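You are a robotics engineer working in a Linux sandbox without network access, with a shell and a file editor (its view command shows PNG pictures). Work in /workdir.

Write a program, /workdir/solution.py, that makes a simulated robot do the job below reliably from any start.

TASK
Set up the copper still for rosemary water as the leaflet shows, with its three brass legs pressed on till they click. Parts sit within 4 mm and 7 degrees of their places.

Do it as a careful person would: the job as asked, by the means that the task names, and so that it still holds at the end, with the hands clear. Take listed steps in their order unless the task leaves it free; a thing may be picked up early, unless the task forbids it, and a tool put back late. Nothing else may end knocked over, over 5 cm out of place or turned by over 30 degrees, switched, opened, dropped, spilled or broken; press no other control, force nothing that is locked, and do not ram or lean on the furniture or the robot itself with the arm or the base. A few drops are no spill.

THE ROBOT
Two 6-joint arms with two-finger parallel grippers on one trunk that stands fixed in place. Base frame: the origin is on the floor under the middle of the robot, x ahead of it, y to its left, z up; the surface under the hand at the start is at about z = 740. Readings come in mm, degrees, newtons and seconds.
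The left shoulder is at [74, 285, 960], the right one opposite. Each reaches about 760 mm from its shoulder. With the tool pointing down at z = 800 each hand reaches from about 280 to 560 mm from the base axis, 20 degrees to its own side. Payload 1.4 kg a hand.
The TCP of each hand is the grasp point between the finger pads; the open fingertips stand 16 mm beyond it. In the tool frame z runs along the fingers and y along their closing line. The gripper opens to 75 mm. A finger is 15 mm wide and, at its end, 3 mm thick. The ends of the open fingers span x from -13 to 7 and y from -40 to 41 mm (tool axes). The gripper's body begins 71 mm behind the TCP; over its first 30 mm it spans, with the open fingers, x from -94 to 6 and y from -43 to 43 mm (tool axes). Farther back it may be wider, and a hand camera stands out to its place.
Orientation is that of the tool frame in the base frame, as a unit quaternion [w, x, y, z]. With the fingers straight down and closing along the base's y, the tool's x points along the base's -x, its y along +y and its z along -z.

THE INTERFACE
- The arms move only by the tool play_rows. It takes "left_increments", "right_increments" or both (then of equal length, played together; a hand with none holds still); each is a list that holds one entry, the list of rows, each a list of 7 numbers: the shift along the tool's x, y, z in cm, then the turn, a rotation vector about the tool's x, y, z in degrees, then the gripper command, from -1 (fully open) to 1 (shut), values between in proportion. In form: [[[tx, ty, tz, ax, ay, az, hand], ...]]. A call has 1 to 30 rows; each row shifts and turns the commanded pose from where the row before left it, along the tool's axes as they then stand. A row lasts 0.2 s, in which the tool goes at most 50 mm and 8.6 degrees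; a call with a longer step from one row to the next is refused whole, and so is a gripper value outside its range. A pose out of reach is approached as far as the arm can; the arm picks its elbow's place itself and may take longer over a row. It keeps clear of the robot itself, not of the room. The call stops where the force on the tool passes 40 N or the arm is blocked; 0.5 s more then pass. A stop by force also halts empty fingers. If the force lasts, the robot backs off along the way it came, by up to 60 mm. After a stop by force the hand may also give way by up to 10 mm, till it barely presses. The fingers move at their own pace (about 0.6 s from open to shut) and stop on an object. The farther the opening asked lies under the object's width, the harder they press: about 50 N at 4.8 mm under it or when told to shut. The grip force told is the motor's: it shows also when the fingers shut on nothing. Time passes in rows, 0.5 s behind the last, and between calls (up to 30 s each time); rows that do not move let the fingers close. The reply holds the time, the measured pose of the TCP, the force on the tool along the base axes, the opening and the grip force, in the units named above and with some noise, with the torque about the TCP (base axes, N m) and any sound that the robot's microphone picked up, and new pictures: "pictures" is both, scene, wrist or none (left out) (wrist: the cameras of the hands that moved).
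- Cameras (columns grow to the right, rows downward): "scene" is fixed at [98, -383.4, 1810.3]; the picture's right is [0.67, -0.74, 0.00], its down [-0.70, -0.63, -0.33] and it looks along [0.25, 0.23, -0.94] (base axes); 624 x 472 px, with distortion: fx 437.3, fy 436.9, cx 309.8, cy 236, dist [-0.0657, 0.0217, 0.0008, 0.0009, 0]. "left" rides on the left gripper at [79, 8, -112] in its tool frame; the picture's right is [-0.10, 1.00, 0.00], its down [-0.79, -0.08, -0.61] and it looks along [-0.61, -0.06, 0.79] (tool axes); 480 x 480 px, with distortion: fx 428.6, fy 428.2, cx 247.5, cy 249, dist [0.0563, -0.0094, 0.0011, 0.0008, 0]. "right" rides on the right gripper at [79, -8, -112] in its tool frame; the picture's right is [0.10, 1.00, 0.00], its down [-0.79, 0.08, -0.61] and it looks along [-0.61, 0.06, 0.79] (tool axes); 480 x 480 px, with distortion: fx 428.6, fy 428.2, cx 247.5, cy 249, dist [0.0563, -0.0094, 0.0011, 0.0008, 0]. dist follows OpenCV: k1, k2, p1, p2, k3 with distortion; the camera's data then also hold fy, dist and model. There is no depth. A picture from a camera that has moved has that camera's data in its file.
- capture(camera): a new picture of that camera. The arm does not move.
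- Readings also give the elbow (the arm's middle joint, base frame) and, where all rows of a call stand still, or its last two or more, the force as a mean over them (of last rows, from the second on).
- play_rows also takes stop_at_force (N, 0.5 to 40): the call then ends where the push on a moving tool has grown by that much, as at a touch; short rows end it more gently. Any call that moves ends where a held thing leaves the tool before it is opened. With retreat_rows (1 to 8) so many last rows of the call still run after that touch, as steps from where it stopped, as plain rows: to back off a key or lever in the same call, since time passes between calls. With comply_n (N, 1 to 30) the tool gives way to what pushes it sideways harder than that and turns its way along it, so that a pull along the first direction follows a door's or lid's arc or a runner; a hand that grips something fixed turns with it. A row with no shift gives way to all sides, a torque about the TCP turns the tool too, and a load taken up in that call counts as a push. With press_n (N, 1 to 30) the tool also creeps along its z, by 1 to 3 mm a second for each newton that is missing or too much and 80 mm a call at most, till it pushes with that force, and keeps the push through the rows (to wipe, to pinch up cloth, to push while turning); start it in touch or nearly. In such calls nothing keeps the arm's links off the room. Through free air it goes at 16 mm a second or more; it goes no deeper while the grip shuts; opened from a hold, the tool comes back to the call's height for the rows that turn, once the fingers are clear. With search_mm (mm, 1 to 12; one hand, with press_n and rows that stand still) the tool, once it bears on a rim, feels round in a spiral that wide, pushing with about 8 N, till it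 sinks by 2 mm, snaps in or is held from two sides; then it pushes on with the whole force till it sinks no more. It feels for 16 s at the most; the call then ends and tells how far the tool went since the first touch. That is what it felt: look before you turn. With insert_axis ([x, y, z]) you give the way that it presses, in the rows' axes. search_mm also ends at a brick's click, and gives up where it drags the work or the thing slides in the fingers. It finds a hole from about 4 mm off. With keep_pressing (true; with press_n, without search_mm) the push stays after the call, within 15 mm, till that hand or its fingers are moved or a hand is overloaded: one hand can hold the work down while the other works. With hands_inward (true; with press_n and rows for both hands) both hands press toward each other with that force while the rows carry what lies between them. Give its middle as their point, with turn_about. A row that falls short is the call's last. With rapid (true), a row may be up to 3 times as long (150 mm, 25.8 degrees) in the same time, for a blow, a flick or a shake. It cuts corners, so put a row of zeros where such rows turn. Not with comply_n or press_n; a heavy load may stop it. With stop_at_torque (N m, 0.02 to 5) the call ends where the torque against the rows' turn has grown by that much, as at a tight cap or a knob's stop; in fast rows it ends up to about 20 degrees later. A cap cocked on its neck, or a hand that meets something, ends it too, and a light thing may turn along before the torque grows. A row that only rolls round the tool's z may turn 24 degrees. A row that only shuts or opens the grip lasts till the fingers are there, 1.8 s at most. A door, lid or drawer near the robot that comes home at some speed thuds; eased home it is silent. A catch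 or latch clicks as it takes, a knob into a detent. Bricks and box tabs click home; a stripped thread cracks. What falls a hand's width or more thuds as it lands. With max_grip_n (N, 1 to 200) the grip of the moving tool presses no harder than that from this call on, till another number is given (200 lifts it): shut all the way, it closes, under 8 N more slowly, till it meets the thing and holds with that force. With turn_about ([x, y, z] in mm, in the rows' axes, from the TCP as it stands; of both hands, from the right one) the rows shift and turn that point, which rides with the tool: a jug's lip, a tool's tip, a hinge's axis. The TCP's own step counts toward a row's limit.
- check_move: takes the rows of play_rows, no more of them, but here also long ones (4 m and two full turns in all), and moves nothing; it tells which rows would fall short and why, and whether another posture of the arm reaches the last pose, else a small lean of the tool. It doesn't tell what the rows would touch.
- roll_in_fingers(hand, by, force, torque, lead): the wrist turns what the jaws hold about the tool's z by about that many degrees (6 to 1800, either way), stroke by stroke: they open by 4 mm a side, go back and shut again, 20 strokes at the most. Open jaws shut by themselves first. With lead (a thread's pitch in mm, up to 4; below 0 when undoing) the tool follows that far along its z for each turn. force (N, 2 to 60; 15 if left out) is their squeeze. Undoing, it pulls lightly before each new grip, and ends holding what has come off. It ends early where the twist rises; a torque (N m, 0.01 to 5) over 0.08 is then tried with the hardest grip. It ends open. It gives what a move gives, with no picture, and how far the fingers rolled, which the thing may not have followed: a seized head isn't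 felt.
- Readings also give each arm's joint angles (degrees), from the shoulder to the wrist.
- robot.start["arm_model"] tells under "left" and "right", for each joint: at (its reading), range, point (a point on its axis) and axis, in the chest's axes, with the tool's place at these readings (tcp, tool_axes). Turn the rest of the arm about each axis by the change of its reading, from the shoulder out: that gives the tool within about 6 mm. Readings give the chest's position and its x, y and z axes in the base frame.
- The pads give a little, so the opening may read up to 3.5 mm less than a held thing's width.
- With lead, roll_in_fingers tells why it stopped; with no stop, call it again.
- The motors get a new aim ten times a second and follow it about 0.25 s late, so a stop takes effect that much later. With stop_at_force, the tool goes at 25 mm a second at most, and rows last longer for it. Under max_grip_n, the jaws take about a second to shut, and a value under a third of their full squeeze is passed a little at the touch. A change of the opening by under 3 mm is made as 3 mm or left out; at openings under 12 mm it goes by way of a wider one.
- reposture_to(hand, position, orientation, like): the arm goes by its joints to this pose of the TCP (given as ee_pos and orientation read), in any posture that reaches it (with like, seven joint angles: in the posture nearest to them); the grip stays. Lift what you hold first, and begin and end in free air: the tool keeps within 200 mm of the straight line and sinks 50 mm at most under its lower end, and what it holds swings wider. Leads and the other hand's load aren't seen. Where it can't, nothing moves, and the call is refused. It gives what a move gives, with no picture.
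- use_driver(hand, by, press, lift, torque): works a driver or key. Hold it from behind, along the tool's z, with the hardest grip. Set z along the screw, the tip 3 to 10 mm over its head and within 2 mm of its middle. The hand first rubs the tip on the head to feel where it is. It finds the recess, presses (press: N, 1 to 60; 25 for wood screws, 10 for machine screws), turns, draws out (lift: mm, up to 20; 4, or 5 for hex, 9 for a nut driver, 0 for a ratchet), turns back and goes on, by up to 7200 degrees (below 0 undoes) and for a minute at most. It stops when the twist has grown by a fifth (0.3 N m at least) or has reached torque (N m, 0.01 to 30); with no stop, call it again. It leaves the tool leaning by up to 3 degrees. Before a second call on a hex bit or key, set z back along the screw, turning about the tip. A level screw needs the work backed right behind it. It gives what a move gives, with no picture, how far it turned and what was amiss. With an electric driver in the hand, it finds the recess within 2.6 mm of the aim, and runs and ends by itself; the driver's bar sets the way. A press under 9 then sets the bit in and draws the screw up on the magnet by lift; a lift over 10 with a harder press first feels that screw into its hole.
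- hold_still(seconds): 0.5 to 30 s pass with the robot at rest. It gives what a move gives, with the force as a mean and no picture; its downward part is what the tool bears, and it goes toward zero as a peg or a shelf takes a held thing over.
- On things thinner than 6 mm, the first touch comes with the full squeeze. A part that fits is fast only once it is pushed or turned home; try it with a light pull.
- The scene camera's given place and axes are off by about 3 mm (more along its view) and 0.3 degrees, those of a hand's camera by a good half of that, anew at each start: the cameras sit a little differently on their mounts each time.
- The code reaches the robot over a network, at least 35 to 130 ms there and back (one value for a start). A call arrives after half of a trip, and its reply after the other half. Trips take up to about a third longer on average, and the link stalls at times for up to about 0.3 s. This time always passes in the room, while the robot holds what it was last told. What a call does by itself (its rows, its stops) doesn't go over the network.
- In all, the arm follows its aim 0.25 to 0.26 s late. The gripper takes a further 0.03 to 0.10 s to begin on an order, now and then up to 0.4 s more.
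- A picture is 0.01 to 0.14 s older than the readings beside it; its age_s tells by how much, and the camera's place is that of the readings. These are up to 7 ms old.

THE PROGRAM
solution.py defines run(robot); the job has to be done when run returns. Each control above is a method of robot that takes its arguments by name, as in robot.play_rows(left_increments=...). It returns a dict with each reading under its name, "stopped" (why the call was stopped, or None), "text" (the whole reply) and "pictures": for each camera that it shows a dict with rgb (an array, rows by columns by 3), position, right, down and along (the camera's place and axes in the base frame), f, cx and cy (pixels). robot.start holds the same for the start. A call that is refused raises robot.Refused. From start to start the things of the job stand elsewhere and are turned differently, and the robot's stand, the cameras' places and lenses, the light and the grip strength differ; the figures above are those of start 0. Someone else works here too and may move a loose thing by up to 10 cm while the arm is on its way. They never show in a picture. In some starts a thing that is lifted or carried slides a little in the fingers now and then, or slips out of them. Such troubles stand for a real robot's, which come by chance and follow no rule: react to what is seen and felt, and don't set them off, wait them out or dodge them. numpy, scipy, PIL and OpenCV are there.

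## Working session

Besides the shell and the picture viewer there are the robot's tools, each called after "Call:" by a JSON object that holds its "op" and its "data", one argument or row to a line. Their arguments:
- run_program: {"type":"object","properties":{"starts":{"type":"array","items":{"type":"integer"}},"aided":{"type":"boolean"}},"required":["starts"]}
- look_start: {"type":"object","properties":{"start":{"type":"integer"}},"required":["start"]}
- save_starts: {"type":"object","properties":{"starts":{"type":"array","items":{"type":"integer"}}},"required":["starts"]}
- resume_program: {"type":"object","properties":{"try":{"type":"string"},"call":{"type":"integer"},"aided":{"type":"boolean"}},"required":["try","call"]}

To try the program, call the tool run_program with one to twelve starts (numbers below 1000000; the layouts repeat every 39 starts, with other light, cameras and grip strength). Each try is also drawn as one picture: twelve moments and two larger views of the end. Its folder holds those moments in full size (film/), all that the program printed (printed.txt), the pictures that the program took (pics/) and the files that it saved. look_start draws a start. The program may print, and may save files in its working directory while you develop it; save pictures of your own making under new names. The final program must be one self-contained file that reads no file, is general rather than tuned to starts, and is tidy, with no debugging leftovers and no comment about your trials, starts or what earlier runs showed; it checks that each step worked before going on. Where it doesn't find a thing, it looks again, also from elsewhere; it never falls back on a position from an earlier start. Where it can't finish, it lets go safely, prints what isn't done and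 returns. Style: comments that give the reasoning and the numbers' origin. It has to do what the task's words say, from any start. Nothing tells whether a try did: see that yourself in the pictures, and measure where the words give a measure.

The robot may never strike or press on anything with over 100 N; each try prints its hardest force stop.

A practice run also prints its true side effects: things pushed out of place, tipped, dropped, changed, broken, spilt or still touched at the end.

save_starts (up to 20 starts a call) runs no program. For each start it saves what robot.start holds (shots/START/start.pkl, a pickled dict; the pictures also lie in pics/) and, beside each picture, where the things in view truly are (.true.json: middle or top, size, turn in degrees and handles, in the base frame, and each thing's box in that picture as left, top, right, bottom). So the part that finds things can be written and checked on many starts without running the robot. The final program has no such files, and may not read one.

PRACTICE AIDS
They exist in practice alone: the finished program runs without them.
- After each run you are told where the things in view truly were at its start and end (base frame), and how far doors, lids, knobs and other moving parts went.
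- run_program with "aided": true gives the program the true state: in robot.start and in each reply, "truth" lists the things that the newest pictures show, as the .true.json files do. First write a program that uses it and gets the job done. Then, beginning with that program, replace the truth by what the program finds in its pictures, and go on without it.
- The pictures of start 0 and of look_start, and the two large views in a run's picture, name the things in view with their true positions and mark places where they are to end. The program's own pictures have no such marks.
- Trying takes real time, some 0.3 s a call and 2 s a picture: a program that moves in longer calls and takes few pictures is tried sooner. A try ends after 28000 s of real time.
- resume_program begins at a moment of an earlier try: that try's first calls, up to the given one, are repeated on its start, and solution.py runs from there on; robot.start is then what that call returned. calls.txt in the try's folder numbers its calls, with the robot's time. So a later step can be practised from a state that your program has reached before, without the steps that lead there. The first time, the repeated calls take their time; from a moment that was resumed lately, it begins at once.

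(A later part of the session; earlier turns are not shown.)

Call:
{"op": "run_program", "data": {
  "starts": [214,215,216,217,218,219,220,221,222,223,224,225]
}}

```text
start 214: the program ran to its end; ended at 2289 s after 1088 calls; force stops 0; side effects: none; picture: runs/039_start214/film.png
truly, at the start (base frame, mm): still plinth middle [443.0, -40.0, 764.0], turned -90.0 degrees; copper boiler middle [503.0, 182.0, 783.0], turned -90.0 degrees; red seal middle [388.0, 185.0, 753.0], turned -90.0 degrees; copper column middle [448.0, 389.0, 771.0], turned 15.0 degrees; herb basket middle [296.0, 192.0, 780.0], turned -90.0 degrees; red seal middle [560.0, 321.0, 753.0], turned -62.0 degrees; copper dome middle [449.0, 299.0, 779.0], turned 170.0 degrees; blue bottle middle [251.0, -263.0, 775.0], turned 4.0 degrees; drip cone middle [339.0, -410.0, 764.0], turned 149.0 degrees; cooler cradle middle [500.0, -272.0, 756.0], turned -90.0 degrees; copper cooler middle [533.0, -451.0, 776.0], turned 141.0 degrees; copper coil middle [398.0, -455.0, 787.0], turned 80.0 degrees; arched pipe middle [303.0, -40.0, 785.0], turned -90.0 degrees; dial thermometer middle [318.0, -467.0, 755.0], turned -123.0 degrees; brass leg middle [383.0, -230.0, 798.0], turned -90.0 degrees; brass leg middle [383.0, -276.0, 798.0], turned -90.0 degrees
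truly, at the end (base frame, mm): still plinth middle [443.0, -40.0, 764.0], turned -90.0 degrees; copper boiler middle [443.0, 28.0, 803.0], turned -115.0 degrees; red seal middle [444.0, 28.0, 835.0], turned -102.0 degrees; copper column middle [444.0, 28.0, 860.0], turned -27.0 degrees; red seal middle [444.0, 27.0, 888.0], turned -101.0 degrees; copper dome middle [444.0, 27.0, 913.0], turned 143.0 degrees; blue bottle middle [443.0, -106.0, 795.0], turned 46.0 degrees; cooler cradle middle [443.0, -113.0, 869.0], turned -90.0 degrees; copper cooler middle [444.0, -105.0, 895.0], turned -166.0 degrees; copper coil middle [444.0, -105.0, 898.0], turned 153.0 degrees; arched pipe middle [444.0, -39.0, 967.0], turned -90.0 degrees; dial thermometer middle [445.0, -39.0, 1002.0], turned -40.0 degrees; brass leg middle [483.0, -83.0, 819.0], turned -59.0 degrees; brass leg middle [403.0, -83.0, 819.0], turned -57.0 degrees
undone: []

start 215: the program ran to its end; ended at 2212 s after 1045 calls; force stops 0; side effects: none; picture: runs/039_start215/film.png
truly, at the start (base frame, mm): still plinth middle [443.0, -40.0, 764.0], turned -90.0 degrees; copper boiler middle [522.0, 175.0, 783.0], turned 5.0 degrees; red seal middle [388.0, 185.0, 753.0], turned -90.0 degrees; copper column middle [471.0, 381.0, 775.0], turned 95.0 degrees; herb basket middle [296.0, 192.0, 780.0], turned -90.0 degrees; red seal middle [577.0, 354.0, 750.0], turned -28.0 degrees; copper dome middle [266.0, 382.0, 775.0], turned -94.0 degrees; blue bottle middle [260.0, -180.0, 775.0], turned -45.0 degrees; drip cone middle [290.0, -453.0, 756.0], turned 153.0 degrees; cooler cradle middle [475.0, -270.0, 756.0], turned 13.0 degrees; copper cooler middle [555.0, -428.0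, 778.0], turned -81.0 degrees; copper coil middle [466.0, -367.0, 795.0], turned -166.0 degrees; arched pipe middle [303.0, -40.0, 785.0], turned -90.0 degrees; dial thermometer middle [467.0, -444.0, 755.0], turned -18.0 degrees; brass leg middle [383.0, -230.0, 798.0], turned -90.0 degrees; brass leg middle [383.0, -276.0, 798.0], turned -90.0 degrees
truly, at the end (base frame, mm): still plinth middle [443.0, -40.0, 764.0], turned -90.0 degrees; copper boiler middle [443.0, 27.0, 803.0], turned -16.0 degrees; red seal middle [442.0, 27.0, 835.0], turned -107.0 degrees; copper column middle [443.0, 27.0, 860.0], turned 49.0 degrees; red seal middle [443.0, 27.0, 888.0], turned -73.0 degrees; copper dome middle [442.0, 27.0, 913.0], turned -159.0 degrees; blue bottle middle [444.0, -105.0, 795.0], turned -42.0 degrees; cooler cradle middle [449.0, -102.0, 869.0], turned 30.0 degrees; copper cooler middle [444.0, -106.0, 895.0], turned -39.0 degrees; copper coil middle [444.0, -105.0, 898.0], turned -118.0 degrees; arched pipe middle [443.0, -39.0, 967.0], turned -89.0 degrees; dial thermometer middle [443.0, -39.0, 1002.0], turned 22.0 degrees; brass leg middle [483.0, -83.0, 819.0], turned -65.0 degrees; brass leg middle [403.0, -83.0, 819.0], turned -53.0 degrees
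boiler: the boiler is not where it was
  at 213
undone: []

start 216: the program ran to its end; ended at 2206 s after 1034 calls; force stops 0; side effects: none; picture: runs/039_start216/film.png
truly, at the start (base frame, mm): still plinth middle [443.0, -40.0, 764.0], turned -90.0 degrees; copper boiler middle [527.0, 175.0, 783.0], turned 163.0 degrees; red seal middle [388.0, 185.0, 753.0], turned -90.0 degrees; copper column middle [416.0, 383.0, 775.0], turned 85.0 degrees; herb basket middle [296.0, 192.0, 780.0], turned -90.0 degrees; red seal middle [408.0, 272.0, 753.0], turned 73.0 degrees; copper dome middle [510.0, 293.0, 779.0], turned 144.0 degrees; blue bottle middle [268.0, -182.0, 775.0], turned 43.0 degrees; drip cone middle [267.0, -337.0, 764.0], turned 175.0 degrees; cooler cradle middle [521.0, -276.0, 756.0], turned -145.0 degrees; copper cooler middle [496.0, -470.0, 770.0], turned 81.0 degrees; copper coil middle [362.0, -408.0, 795.0], turned -16.0 degrees; arched pipe middle [303.0, -40.0, 785.0], turned -90.0 degrees; dial thermometer middle [278.0, -428.0, 763.0], turned 17.0 degrees; brass leg middle [383.0, -230.0, 798.0], turned -90.0 degrees; brass leg middle [383.0, -276.0, 798.0], turned -90.0 degrees
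truly, at the end (base frame, mm): still plinth middle [443.0, -40.0, 764.0], turned -90.0 degrees; copper boiler middle [444.0, 28.0, 803.0], turned 152.0 degrees; red seal middle [444.0, 27.0, 835.0], turned -102.0 degrees; copper column middle [444.0, 27.0, 860.0], turned 26.0 degrees; red seal middle [445.0, 27.0, 888.0], turned 54.0 degrees; copper dome middle [444.0, 27.0, 913.0], turned 116.0 degrees; blue bottle middle [443.0, -105.0, 795.0], turned 47.0 degrees; cooler cradle middle [443.0, -113.0, 869.0], turned -90.0 degrees; copper cooler middle [443.0, -105.0, 895.0], turned 130.0 degrees; copper coil middle [443.0, -105.0, 898.0], turned 30.0 degrees; arched pipe middle [444.0, -39.0, 967.0], turned -90.0 degrees; dial thermometer middle [444.0, -39.0, 1002.0], turned 109.0 degrees; brass leg middle [483.0, -83.0, 819.0], turned -61.0 degrees; brass leg middle [403.0, -83.0, 819.0], turned -58.0 degrees
undone: []

start 217: the program did not end by itself; ended at 527 s after 211 calls; force stops 0; side effects: none; picture: runs/039_start217/film.png
truly, at the start (base frame, mm): still plinth middle [393.0, -90.0, 764.0], turned -90.0 degrees; copper boiler middle [453.0, 132.0, 783.0], turned -90.0 degrees; red seal middle [338.0, 135.0, 753.0], turned -90.0 degrees; copper column middle [490.0, 300.0, 779.0], turned 156.0 degrees; herb basket middle [246.0, 142.0, 780.0], turned -90.0 degrees; red seal middle [256.0, 282.0, 753.0], turned -99.0 degrees; copper dome middle [389.0, 238.0, 779.0], turned -152.0 degrees; blue bottle middle [207.0, -129.0, 775.0], turned 116.0 degrees; drip cone middle [304.0, -444.0, 764.0], turned -131.0 degrees; cooler cradle middle [450.0, -322.0, 756.0], turned -90.0 degrees; copper cooler middle [481.0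, -464.0, 778.0], turned 131.0 degrees; copper coil middle [223.0, -516.0, 787.0], turned -97.0 degrees; arched pipe middle [253.0, -90.0, 785.0], turned -90.0 degrees; dial thermometer middle [345.0, -523.0, 755.0], turned 81.0 degrees; brass leg middle [333.0, -280.0, 798.0], turned -90.0 degrees; brass leg middle [333.0, -326.0, 798.0], turned -90.0 degrees
truly, at the end (base frame, mm): still plinth middle [393.0, -90.0, 764.0], turned -90.0 degrees; copper boiler middle [453.0, 132.0, 783.0], turned -90.0 degrees; red seal middle [338.0, 135.0, 753.0], turned -90.0 degrees; copper column middle [490.0, 300.0, 779.0], turned 156.0 degrees; herb basket middle [246.0, 142.0, 780.0], turned -90.0 degrees; red seal middle [256.0, 282.0, 753.0], turned -99.0 degrees; copper dome middle [389.0, 238.0, 779.0], turned -152.0 degrees; blue bottle middle [207.0, -129.0, 775.0], turned 116.0 degrees; drip cone middle [304.0, -444.0, 764.0], turned -131.0 degrees; cooler cradle middle [450.0, -322.0, 756.0], turned -90.0 degrees; copper cooler middle [481.0, -464.0, 778.0], turned 131.0 degrees; copper coil middle [223.0, -516.0, 787.0], turned -97.0 degrees; arched pipe middle [253.0, -90.0, 785.0], turned -90.0 degrees; dial thermometer middle [345.0, -523.0, 755.0], turned 81.0 degrees; brass leg middle [333.0, -280.0, 798.0], turned -90.0 degrees; brass leg middle [333.0, -326.0, 798.0], turned -90.0 degrees

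start 218: the program ran to its end; ended at 3079 s after 1447 calls; force stops 0; side effects: none; picture: runs/039_start218/film.png
truly, at the start (base frame, mm): still plinth middle [443.0, 10.0, 764.0], turned -90.0 degrees; copper boiler middle [503.0, 232.0, 783.0], turned -90.0 degrees; red seal middle [388.0, 235.0, 753.0], turned -90.0 degrees; copper column middle [338.0, 439.0, 771.0], turned 8.0 degrees; herb basket middle [296.0, 242.0, 780.0], turned -90.0 degrees; red seal middle [283.0, 323.0, 753.0], turned 116.0 degrees; copper dome middle [421.0, 394.0, 779.0], turned 66.0 degrees; blue bottle middle [250.0, 29.0, 775.0], turned 85.0 degrees; drip cone middle [358.0, -389.0, 764.0], turned 87.0 degrees; cooler cradle middle [483.0, -231.0, 756.0], turned 53.0 degrees; copper cooler middle [580.0, -408.0, 775.0], turned 39.0 degrees; copper coil middle [462.0, -373.0, 769.0], turned 157.0 degrees; arched pipe middle [303.0, 10.0, 785.0], turned -90.0 degrees; dial thermometer middle [244.0, -381.0, 755.0], turned 148.0 degrees; brass leg middle [383.0, -180.0, 798.0], turned -90.0 degrees; brass leg middle [383.0, -226.0, 798.0], turned -90.0 degrees
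truly, at the end (base frame, mm): still plinth middle [443.0, 10.0, 764.0], turned -90.0 degrees; copper boiler middle [443.0, 78.0, 803.0], turned -118.0 degrees; red seal middle [443.0, 78.0, 835.0], turned -118.0 degrees; copper column middle [442.0, 78.0, 860.0], turned -54.0 degrees; red seal middle [443.0, 78.0, 888.0], turned 90.0 degrees; copper dome middle [442.0, 78.0, 913.0], turned 24.0 degrees; blue bottle middle [444.0, -56.0, 795.0], turned -140.0 degrees; cooler cradle middle [449.0, -52.0, 869.0], turned 30.0 degrees; copper cooler middle [442.0, -55.0, 895.0], turned 79.0 degrees; copper coil middle [443.0, -55.0, 898.0], turned -155.0 degrees; arched pipe middle [443.0, 11.0, 967.0], turned -90.0 degrees; dial thermometer middle [443.0, 12.0, 1002.0], turned -80.0 degrees; brass leg middle [443.0, -102.0, 819.0], turned -77.0 degrees; brass leg middle [403.0, -33.0, 819.0], turned -50.0 degrees
bottle: the right arm stopped: stopped in row 9 (right hand): the held thing left the tool; the commanded pose is now the measured one
  at 307
herb basket: the herb basket is not where it was
  at 613
upper seal: the seal is not where it was
  at 625
pipe: the left arm stopped: stopped in row 7 (left hand): the held thing left the tool; the commanded pose is now the measured one
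  at 1104
pipe: no hand can bring the pipe to its place
  at 1156
pipe: no hand can bring the pipe to its place
  at 1205
pipe: no hand can bring the pipe to its place
  at 1242
pipe: no hand can bring the pipe to its place
  at 1290
undone: []

start 219: the program ran to its end; ended at 2092 s after 1065 calls; force stops 0; side effects: none; picture: runs/039_start219/film.png
truly, at the start (base frame, mm): still plinth middle [393.0, -40.0, 764.0], turned -90.0 degrees; copper boiler middle [453.0, 182.0, 783.0], turned -90.0 degrees; red seal middle [338.0, 185.0, 753.0], turned -90.0 degrees; copper column middle [513.0, 374.0, 775.0], turned 9.0 degrees; copper dome middle [391.0, 378.0, 775.0], turned 145.0 degrees; blue bottle middle [282.0, -284.0, 775.0], turned -145.0 degrees; drip cone middle [319.0, -389.0, 764.0], turned 60.0 degrees; cooler cradle middle [450.0, -272.0, 756.0], turned -90.0 degrees; copper cooler middle [466.0, -432.0, 778.0], turned -61.0 degrees; copper coil middle [286.0, -462.0, 787.0], turned 165.0 degrees; arched pipe middle [253.0, -40.0, 785.0], turned -90.0 degrees; dial thermometer middle [204.0, -430.0, 763.0], turned -47.0 degrees; brass leg middle [333.0, -230.0, 798.0], turned -90.0 degrees; brass leg middle [333.0, -276.0, 798.0], turned -90.0 degrees; brass leg middle [333.0, -322.0, 798.0], turned -90.0 degrees; still kit board middle [358.0, -40.0, 754.0], turned -90.0 degrees
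truly, at the end (base frame, mm): still plinth middle [393.0, -40.0, 764.0], turned -90.0 degrees; copper boiler middle [393.0, 28.0, 803.0], turned -117.0 degrees; red seal middle [393.0, 28.0, 835.0], turned -106.0 degrees; copper column middle [394.0, 27.0, 860.0], turned -57.0 degrees; red seal middle [394.0, 27.0, 888.0], turned 41.0 degrees; copper dome middle [393.0, 27.0, 913.0], turned 67.0 degrees; blue bottle middle [393.0, -106.0, 795.0], turned -116.0 degrees; cooler cradle middle [393.0, -113.0, 869.0], turned -90.0 degrees; copper cooler middle [393.0, -106.0, 895.0], turned -8.0 degrees; copper coil middle [393.0, -106.0, 898.0], turned -135.0 degrees; arched pipe middle [393.0, -39.0, 967.0], turned -90.0 degrees; dial thermometer middle [393.0, -39.0, 1002.0], turned 162.0 degrees; brass leg middle [393.0, -152.0, 819.0], turned -77.0 degrees; brass leg middle [433.0, -83.0, 819.0], turned -62.0 degrees; brass leg middle [353.0, -83.0, 819.0], turned -40.0 degrees
thermometer: the thermometer is not where it was
  at 1057
undone: []

start 220: the program ran to its end; ended at 2260 s after 1057 calls; force stops 0; side effects: none; picture: runs/039_start220/film.png
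truly, at the start (base frame, mm): still plinth middle [443.0, 60.0, 764.0], turned -90.0 degrees; copper boiler middle [503.0, 282.0, 783.0], turned -90.0 degrees; red seal middle [388.0, 285.0, 753.0], turned -90.0 degrees; copper column middle [466.0, 429.0, 779.0], turned -108.0 degrees; herb basket middle [276.0, 307.0, 780.0], turned -6.0 degrees; red seal middle [278.0, 417.0, 753.0], turned 55.0 degrees; copper dome middle [367.0, 492.0, 771.0], turned 85.0 degrees; blue bottle middle [211.0, 79.0, 757.0], turned 94.0 degrees; drip cone middle [307.0, -255.0, 764.0], turned 70.0 degrees; cooler cradle middle [469.0, -177.0, 756.0], turned 59.0 degrees; copper cooler middle [535.0, -315.0, 778.0], turned -179.0 degrees; copper coil middle [504.0, -465.0, 761.0], turned 141.0 degrees; arched pipe middle [303.0, 60.0, 785.0], turned -90.0 degrees; dial thermometer middle [315.0, -331.0, 763.0], turned -5.0 degrees; brass leg middle [383.0, -130.0, 798.0], turned -90.0 degrees; brass leg middle [383.0, -176.0, 798.0], turned -90.0 degrees
truly, at the end (base frame, mm): still plinth middle [443.0, 60.0, 764.0], turned -90.0 degrees; copper boiler middle [443.0, 128.0, 803.0], turned -122.0 degrees; red seal middle [443.0, 128.0, 835.0], turned -99.0 degrees; copper column middle [443.0, 128.0, 860.0], turned -158.0 degrees; red seal middle [443.0, 128.0, 888.0], turned -32.0 degrees; copper dome middle [443.0, 127.0, 913.0], turned 13.0 degrees; blue bottle middle [444.0, -6.0, 795.0], turned -125.0 degrees; cooler cradle middle [449.0, -2.0, 869.0], turned 30.0 degrees; copper cooler middle [442.0, -5.0, 895.0], turned -125.0 degrees; copper coil middle [443.0, -5.0, 898.0], turned -1.0 degrees; arched pipe middle [443.0, 61.0, 967.0], turned -90.0 degrees; dial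 thermometer middle [443.0, 62.0, 1002.0], turned 104.0 degrees; brass leg middle [443.0, -52.0, 819.0], turned -93.0 degrees; brass leg middle [403.0, 17.0, 819.0], turned -59.0 degrees
undone: []

start 221: the program ran to its end; ended at 1943 s after 1007 calls; force stops 0; side effects: none; picture: runs/039_start221/film.png
truly, at the start (base frame, mm): still plinth middle [443.0, -40.0, 764.0], turned -90.0 degrees; copper boiler middle [503.0, 182.0, 783.0], turned -90.0 degrees; red seal middle [388.0, 185.0, 753.0], turned -90.0 degrees; copper column middle [428.0, 393.0, 771.0], turned -48.0 degrees; herb basket middle [268.0, 209.0, 780.0], turned -153.0 degrees; red seal middle [440.0, 295.0, 753.0], turned -20.0 degrees; copper dome middle [324.0, 387.0, 771.0], turned -171.0 degrees; blue bottle middle [326.0, -245.0, 775.0], turned -89.0 degrees; drip cone middle [271.0, -367.0, 764.0], turned 145.0 degrees; cooler cradle middle [476.0, -259.0, 756.0], turned 82.0 degrees; copper cooler middle [537.0, -378.0, 778.0], turned 44.0 degrees; copper coil middle [442.0, -380.0, 795.0], turned -117.0 degrees; arched pipe middle [303.0, -40.0, 785.0], turned -90.0 degrees; dial thermometer middle [350.0, -376.0, 763.0], turned -130.0 degrees; brass leg middle [383.0, -230.0, 798.0], turned -90.0 degrees; brass leg middle [383.0, -276.0, 798.0], turned -90.0 degrees
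truly, at the end (base frame, mm): still plinth middle [443.0, -40.0, 764.0], turned -90.0 degrees; copper boiler middle [443.0, 28.0, 803.0], turned -104.0 degrees; red seal middle [444.0, 27.0, 835.0], turned -103.0 degrees; copper column middle [443.0, 28.0, 860.0], turned -92.0 degrees; red seal middle [444.0, 27.0, 888.0], turned -45.0 degrees; copper dome middle [443.0, 27.0, 913.0], turned 143.0 degrees; cooler cradle middle [437.0, -102.0, 869.0], turned 150.0 degrees; copper cooler middle [443.0, -105.0, 895.0], turned 87.0 degrees; copper coil middle [444.0, -105.0, 898.0], turned -73.0 degrees; arched pipe middle [444.0, -39.0, 967.0], turned -90.0 degrees; dial thermometer middle [444.0, -39.0, 1002.0], turned -83.0 degrees; brass leg middle [443.0, -152.0, 819.0], turned -91.0 degrees; brass leg middle [403.0, -83.0, 819.0], turned -48.0 degrees
undone: []

start 222: the program ran to its end; ended at 2235 s after 1105 calls; force stops 0; side effects: none; picture: runs/039_start222/film.png
truly, at the start (base frame, mm): still plinth middle [443.0, 10.0, 764.0], turned -90.0 degrees; copper boiler middle [503.0, 232.0, 783.0], turned -90.0 degrees; red seal middle [370.0, 257.0, 753.0], turned -147.0 degrees; copper column middle [405.0, 491.0, 765.0], turned -5.0 degrees; herb basket middle [296.0, 242.0, 780.0], turned -90.0 degrees; red seal middle [301.0, 394.0, 753.0], turned -142.0 degrees; copper dome middle [562.0, 416.0, 775.0], turned -167.0 degrees; blue bottle middle [269.0, -101.0, 775.0], turned 95.0 degrees; drip cone middle [324.0, -419.0, 756.0], turned -106.0 degrees; cooler cradle middle [520.0, -237.0, 756.0], turned 109.0 degrees; copper cooler middle [479.0, -374.0, 778.0], turned 151.0 degrees; copper coil middle [262.0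, -397.0, 787.0], turned 66.0 degrees; arched pipe middle [303.0, 10.0, 785.0], turned -90.0 degrees; dial thermometer middle [377.0, -321.0, 763.0], turned -122.0 degrees; brass leg middle [383.0, -180.0, 798.0], turned -90.0 degrees; brass leg middle [383.0, -226.0, 798.0], turned -90.0 degrees
truly, at the end (base frame, mm): still plinth middle [443.0, 10.0, 764.0], turned -90.0 degrees; copper boiler middle [443.0, 77.0, 803.0], turned -113.0 degrees; red seal middle [443.0, 77.0, 835.0], turned -178.0 degrees; copper column middle [442.0, 78.0, 860.0], turned -19.0 degrees; red seal middle [442.0, 77.0, 888.0], turned 122.0 degrees; copper dome middle [443.0, 77.0, 913.0], turned 151.0 degrees; cooler cradle middle [437.0, -52.0, 869.0], turned 150.0 degrees; copper cooler middle [443.0, -55.0, 895.0], turned -176.0 degrees; copper coil middle [444.0, -55.0, 898.0], turned 99.0 degrees; arched pipe middle [443.0, 11.0, 967.0], turned -90.0 degrees; dial thermometer middle [443.0, 11.0, 1002.0], turned -132.0 degrees; brass leg middle [443.0, -102.0, 819.0], turned -76.0 degrees; brass leg middle [403.0, -33.0, 819.0], turned -56.0 degrees
thermometer: the thermometer cannot be seated as it is held
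  at 1051
undone: []

start 223: the program ran to its end; ended at 1906 s after 925 calls; force stops 0; side effects: none; picture: runs/039_start223/film.png
truly, at the start (base frame, mm): still plinth middle [493.0, -140.0, 764.0], turned -90.0 degrees; copper boiler middle [553.0, 82.0, 783.0], turned -90.0 degrees; red seal middle [420.0, 87.0, 753.0], turned 92.0 degrees; copper column middle [571.0, 287.0, 771.0], turned -130.0 degrees; herb basket middle [341.0, 118.0, 780.0], turned 94.0 degrees; red seal middle [305.0, 193.0, 753.0], turned -75.0 degrees; copper dome middle [470.0, 259.0, 779.0], turned -7.0 degrees; blue bottle middle [317.0, -256.0, 775.0], turned -179.0 degrees; drip cone middle [325.0, -468.0, 764.0], turned -141.0 degrees; cooler cradle middle [520.0, -376.0, 756.0], turned -24.0 degrees; copper cooler middle [558.0, -490.0, 778.0], turned -90.0 degrees; copper coil middle [611.0, -561.0, 787.0], turned 101.0 degrees; arched pipe middle [353.0, -140.0, 785.0], turned -90.0 degrees; dial thermometer middle [443.0, -529.0, 763.0], turned 35.0 degrees; brass leg middle [433.0, -330.0, 798.0], turned -90.0 degrees; brass leg middle [433.0, -376.0, 798.0], turned -90.0 degrees
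truly, at the end (base frame, mm): still plinth middle [493.0, -140.0, 764.0], turned -90.0 degrees; copper boiler middle [493.0, -73.0, 803.0], turned -117.0 degrees; red seal middle [494.0, -73.0, 835.0], turned 79.0 degrees; copper column middle [493.0, -73.0, 860.0], turned -171.0 degrees; red seal middle [493.0, -73.0, 888.0], turned -117.0 degrees; copper dome middle [493.0, -73.0, 913.0], turned -47.0 degrees; blue bottle middle [493.0, -206.0, 795.0], turned -178.0 degrees; drip cone middle [493.0, -206.0, 827.0], turned -95.0 degrees; cooler cradle middle [500.0, -202.0, 869.0], turned 30.0 degrees; copper cooler middle [494.0, -206.0, 895.0], turned -59.0 degrees; copper coil middle [495.0, -205.0, 898.0], turned 145.0 degrees; arched pipe middle [494.0, -139.0, 967.0], turned -89.0 degrees; dial thermometer middle [494.0, -140.0, 1002.0], turned 77.0 degrees; brass leg middle [493.0, -252.0, 819.0], turned -92.0 degrees; brass leg middle [533.0, -183.0, 819.0], turned -62.0 degrees; brass leg middle [453.0, -183.0, 819.0], turned -60.0 degrees
undone: []

start 224: the program ran to its end; ended at 2000 s after 1022 calls; force stops 0; side effects: none; picture: runs/039_start224/film.png
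truly, at the start (base frame, mm): still plinth middle [393.0, -90.0, 764.0], turned -90.0 degrees; copper boiler middle [453.0, 132.0, 783.0], turned -90.0 degrees; red seal middle [331.0, 151.0, 753.0], turned -30.0 degrees; copper column middle [497.0, 230.0, 779.0], turned 110.0 degrees; herb basket middle [246.0, 142.0, 780.0], turned -90.0 degrees; red seal middle [487.0, 342.0, 745.0], turned 4.0 degrees; copper dome middle [281.0, 330.0, 775.0], turned 39.0 degrees; cooler cradle middle [450.0, -322.0, 756.0], turned -90.0 degrees; copper cooler middle [469.0, -485.0, 778.0], turned -89.0 degrees; arched pipe middle [253.0, -90.0, 785.0], turned -90.0 degrees; brass leg middle [333.0, -280.0, 798.0], turned -90.0 degrees; brass leg middle [333.0, -326.0, 798.0], turned -90.0 degrees; brass leg middle [333.0, -372.0, 798.0], turned -90.0 degrees; still kit board middle [358.0, -90.0, 754.0], turned -90.0 degrees; still leaflet middle [677.0, -144.0, 873.0], turned -100.0 degrees
truly, at the end (base frame, mm): still plinth middle [393.0, -90.0, 764.0], turned -90.0 degrees; copper boiler middle [392.0, -21.0, 803.0], turned -113.0 degrees; red seal middle [392.0, -22.0, 835.0], turned -40.0 degrees; copper column middle [392.0, -22.0, 860.0], turned 76.0 degrees; red seal middle [392.0, -22.0, 888.0], turned -52.0 degrees; copper dome middle [392.0, -22.0, 913.0], turned -37.0 degrees; blue bottle middle [393.0, -156.0, 795.0], turned -82.0 degrees; drip cone middle [394.0, -156.0, 827.0], turned -132.0 degrees; cooler cradle middle [393.0, -163.0, 869.0], turned -90.0 degrees; copper cooler middle [393.0, -156.0, 895.0], turned -41.0 degrees; copper coil middle [394.0, -156.0, 898.0], turned -23.0 degrees; arched pipe middle [393.0, -89.0, 967.0], turned -89.0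 degrees; dial thermometer middle [394.0, -89.0, 1002.0], turned 39.0 degrees; brass leg middle [393.0, -202.0, 819.0], turned -75.0 degrees; brass leg middle [353.0, -133.0, 819.0], turned -44.0 degrees; still kit board middle [358.0, -90.0, 754.0], turned -90.0 degrees
undone: []

start 225: the program ran to its end; ended at 2216 s after 1139 calls; force stops 0; side effects: none; picture: runs/039_start225/film.png
truly, at the start (base frame, mm): still plinth middle [551.0, -28.0, 764.0], turned 87.0 degrees; copper boiler middle [553.0, 182.0, 783.0], turned -90.0 degrees; red seal middle [449.0, 204.0, 753.0], turned -116.0 degrees; copper column middle [694.0, 303.0, 765.0], turned 90.0 degrees; herb basket middle [346.0, 192.0, 780.0], turned -90.0 degrees; red seal middle [336.0, 350.0, 753.0], turned 24.0 degrees; copper dome middle [478.0, 321.0, 779.0], turned 41.0 degrees; blue bottle middle [329.0, -147.0, 775.0], turned -95.0 degrees; drip cone middle [393.0, -368.0, 764.0], turned -69.0 degrees; cooler cradle middle [559.0, -283.0, 756.0], turned 89.0 degrees; copper cooler middle [458.0, -463.0, 774.0], turned -8.0 degrees; copper coil middle [300.0, -369.0, 795.0], turned -92.0 degrees; arched pipe middle [353.0, -40.0, 785.0], turned -90.0 degrees; dial thermometer middle [578.0, -470.0, 755.0], turned 50.0 degrees; brass leg middle [433.0, -230.0, 798.0], turned -90.0 degrees; brass leg middle [433.0, -276.0, 798.0], turned -90.0 degrees
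truly, at the end (base frame, mm): still plinth middle [552.0, -28.0, 764.0], turned 87.0 degrees; copper boiler middle [548.0, -96.0, 803.0], turned -118.0 degrees; red seal middle [549.0, -96.0, 835.0], turned -133.0 degrees; copper column middle [549.0, -97.0, 860.0], turned 94.0 degrees; red seal middle [549.0, -96.0, 888.0], turned 26.0 degrees; copper dome middle [549.0, -96.0, 913.0], turned -14.0 degrees; blue bottle middle [555.0, 38.0, 795.0], turned -69.0 degrees; cooler cradle middle [556.0, 45.0, 869.0], turned 87.0 degrees; copper cooler middle [556.0, 37.0, 895.0], turned 38.0 degrees; copper coil middle [557.0, 37.0, 898.0], turned -43.0 degrees; arched pipe middle [553.0, -29.0, 967.0], turned -93.0 degrees; dial thermometer middle [553.0, -30.0, 1002.0], turned 96.0 degrees; brass leg middle [557.0, 84.0, 819.0], turned -60.0 degrees; brass leg middle [514.0, 17.0, 819.0], turned -62.0 degrees
lower seal: the seal is not where it was
  at 304
undone: []
```

```bash
cd /workdir; ls runs/039_start217; cat runs/039_start217/printed.txt | tail -20; tail -30 runs/039_start217/log.txt | cut -c1-220; tail -5 runs/039_start217/calls.txt | cut -c1-300; free -g; nproc
```

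```text
calls.txt
film
film.png
log.txt
pics
printed.txt
solution.py
[10 19]   see l plinth q 0.70 e 0.78 n 487 chi 5 [-36.6 -14.7   1.7   0.   -0.8  -3.3]
[10 19]   see l plinth q 0.33 e 0.43 n 509 chi 16 [-99.9  16.9   1.9  -0.7   2.3  -2. ]
[10 19]   see l plinth q 0.24 e 0.28 n 483 chi 20 [-11.  -14.8 -52.7   7.1  -7.3   4.8]
[13 25]   see l plinth q 0.77 e 0.81 n 482 chi 2 [-3.8  2.4 -0.3 -0.6  0.6  0.1]
[17 39]   see l plinth q 0.70 e 0.73 n 462 chi 3 [ 4.5 -1.2 -0.5 -0.  -0.2  0. ]
[20 47]   see l plinth q 0.66 e 0.77 n 477 chi 2 [-0.2 -0.5  0.9 -0.1  0.2  0.2]
[25 59]   see l plinth q 0.71 e 0.78 n 487 chi 4 [-3.5 -0.9 -4.1 -0.2  0.4  0.2]
[28 65]   see l plinth q 0.71 e 0.77 n 483 chi 2 [-0.9  0.5 -0.1 -0.   0.1  0.1]
[31 73]   see l plinth q 0.67 e 0.75 n 486 chi 1 [ 0.4  0.1 -0.   0.1 -0.1 -0. ]
[36 86]   see r plinth q 0.76 e 0.80 n 502 chi 3 [-10.2   1.8  -1.5   1.9  -0.    2.5]
[40 100]   see r plinth q 0.68 e 0.74 n 460 chi 4 [-0.1  2.   1.7 -0.4  0.6  0.1]
[44 111]   see r plinth q 0.68 e 0.79 n 475 chi 2 [ 1.   0.3  2.2  0.1  0.2 -0.1]
[48 123]   see r plinth q 0.66 e 0.76 n 503 chi 1 [ 1.  -0.7 -0.4 -0.1 -0.3 -0.1]
[52 130]   see r plinth q 0.72 e 0.77 n 479 chi 1 [-0.8  0.2  0.3  0.1  0.1  0. ]
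[55 138]   see r plinth q 0.70 e 0.78 n 501 chi 3 [ 0.3 -0.7 -0.3 -0.2  0.2  0. ]
[74 178]   see l plinth q 0.73 e 0.81 n 387 chi 2 [-0.5 -2.1 -0.9 -0.2  0.1 -0.1]
[90 216]   see l plinth q 0.71 e 0.79 n 172 chi 1 [ 0.6 -0.6  0.3 -0.  -0.  -0. ]
[96 231]   see l plinth q 0.48 e 0.58 n 68 chi 0 [-0.4 -0.2 -0.3 -0.   0.1 -0. ]
[102 247]   see l plinth q 0.74 e 0.83 n 16 chi 0 [ 0.4 -0.4  0.2 -0.  -0.  -0. ]
[117 279]   see l plinth q 0.73 e 0.76 n 58 chi 0 [ 0.1  0.3 -0.1  0.1 -0.  -0. ]
[122 291]   see r plinth q 0.68 e 0.75 n 73 chi 1 [ 0.1 -0.7 -0.8 -0.1 -0.   0. ]
[142 339]   see r plinth q 0.55 e 0.61 n 63 chi 1 [-1.2 -0.   0.6 -0.   0.2  0. ]
[149 358]   see r plinth q 0.55 e 0.72 n 69 chi 1 [ 0.9  0.5  0.2  0.1 -0.1 -0. ]
[182 457]   see r plinth q 0.35 e 0.42 n 75 chi 2 [ 0.9  1.4 -0.3  0.1 -0.1 -0. ]
[185 463]   see r plinth q 0.62 e 0.62 n 90 chi 1 [-0.4  0.2  0.5  0.1  0.1 -0. ]
[190 475]   see r plinth q 0.63 e 0.72 n 152 chi 0 [-0.2  0.5  0.6  0.1  0.  -0. ]
[193 483]   see r plinth q 0.65 e 0.73 n 167 chi 1 [ 0.4  0.3  0.3  0.  -0.  -0.1]
[202 507]   see l plinth q 0.72 e 0.76 n 176 chi 1 [ 0.   1.   0.2  0.1 -0.   0. ]
[205 512]   see l plinth q 0.61 e 0.70 n 147 chi 0 [ 0.2 -0.2 -0.1 -0.   0.  -0. ]
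[208 520]   see l plinth q 0.65 e 0.77 n 487 chi 1 [ 0.2 -0.1  0.7 -0.1 -0.1  0. ]
207 519.5 s reposture_to
208 520.2 s play_rows
209 525.0 s play_rows
210 525.8 s reposture_to
211 526.5 s play_rows
               total        used        free      shared  buff/cache   available
Mem:               3           0           3           0           0           3
Swap:              0           0           0
2
```

```bash
cd /workdir; for r in runs/039_start*; do echo $r $(grep -oE "(SURVEY|END) cpu [0-9]+ rss [0-9]+" $r/log.txt) $(stat -c %y $r/log.txt | cut -c12-19) $(stat -c %y $r/film.png | cut -c12-19); done; dmesg 2>/dev/null | tail; cat /sys/fs/cgroup/memory.max /sys/fs/cgroup/memory.events /sys/fs/cgroup/memory.peak 2>/dev/null; df -h /workdir /tmp; ls -la runs/039_start217 runs/039_start216 | head -30
```

```text
runs/039_start214 SURVEY cpu 150 rss 378 END cpu 194 rss 378 07:51:29 00:00:00
runs/039_start215 SURVEY cpu 122 rss 388 END cpu 181 rss 388 07:49:15 00:00:00
runs/039_start216 SURVEY cpu 132 rss 393 END cpu 190 rss 393 07:49:21 00:00:00
runs/039_start217 07:27:22 00:00:00
runs/039_start218 SURVEY cpu 151 rss 368 END cpu 235 rss 1017 07:55:36 00:00:00
runs/039_start219 SURVEY cpu 138 rss 357 END cpu 187 rss 357 07:47:03 00:00:00
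runs/039_start220 SURVEY cpu 117 rss 372 END cpu 186 rss 372 07:51:22 00:00:00
runs/039_start221 SURVEY cpu 113 rss 368 END cpu 170 rss 368 07:45:27 00:00:00
runs/039_start222 SURVEY cpu 132 rss 364 END cpu 186 rss 364 07:47:44 00:00:00
runs/039_start223 SURVEY cpu 110 rss 365 END cpu 159 rss 365 07:46:06 00:00:00
runs/039_start224 SURVEY cpu 152 rss 370 END cpu 201 rss 370 07:46:59 00:00:00
runs/039_start225 SURVEY cpu 107 rss 356 END cpu 182 rss 356 07:48:50 00:00:00
Filesystem      Size  Used Avail Use% Mounted on
/dev/vda        252G   12G   70G  15% /
/dev/vda        252G   12G   70G  15% /
runs/039_start216:
total 11312
drwxr-xr-x   4 agent agent    4096 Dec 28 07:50 .
drwxr-xr-x 134 agent agent    4096 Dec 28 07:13 ..
-rw-r--r--   1 agent agent   23735 Jan  1  1970 calls.txt
drwxr-xr-x   2 agent agent    4096 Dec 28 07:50 film
-rw-r--r--   1 agent agent 1092957 Jan  1  1970 film.png
-rw-r--r--   1 agent agent 5176612 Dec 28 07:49 log.pkl
-rw-r--r--   1 agent agent   56439 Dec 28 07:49 log.txt
drwxr-xr-x   2 agent agent   20480 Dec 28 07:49 pics
-rw-r--r--   1 agent agent      11 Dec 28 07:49 printed.txt
-rw-r--r--   1 agent agent  143807 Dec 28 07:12 solution.py
-rw-r--r--   1 agent agent  310767 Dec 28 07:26 state_209.pkl
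-rw-r--r--   1 agent agent  313594 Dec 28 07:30 state_260.pkl
-rw-r--r--   1 agent agent  313625 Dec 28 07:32 state_321.pkl
-rw-r--r--   1 agent agent  313636 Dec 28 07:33 state_375.pkl
-rw-r--r--   1 agent agent  313673 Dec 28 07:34 state_421.pkl
-rw-r--r--   1 agent agent  313676 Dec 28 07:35 state_465.pkl
-rw-r--r--   1 agent agent  313697 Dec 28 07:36 state_517.pkl
-rw-r--r--   1 agent agent  313719 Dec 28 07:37 state_569.pkl
-rw-r--r--   1 agent agent  313734 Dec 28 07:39 state_623.pkl
-rw-r--r--   1 agent agent  313764 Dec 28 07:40 state_675.pkl
-rw-r--r--   1 agent agent  313773 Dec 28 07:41 state_726.pkl
-rw-r--r--   1 agent agent  313794 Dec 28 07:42 state_780.pkl
-rw-r--r--   1 agent agent  313811 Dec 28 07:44 state_837.pkl
-rw-r--r--   1 agent agent  313829 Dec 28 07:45 state_882.pkl
-rw-r--r--   1 agent agent  313852 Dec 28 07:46 state_946.pkl
-rw-r--r--   1 agent agent  313857 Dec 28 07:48 state_990.pkl

runs/039_start217:
```

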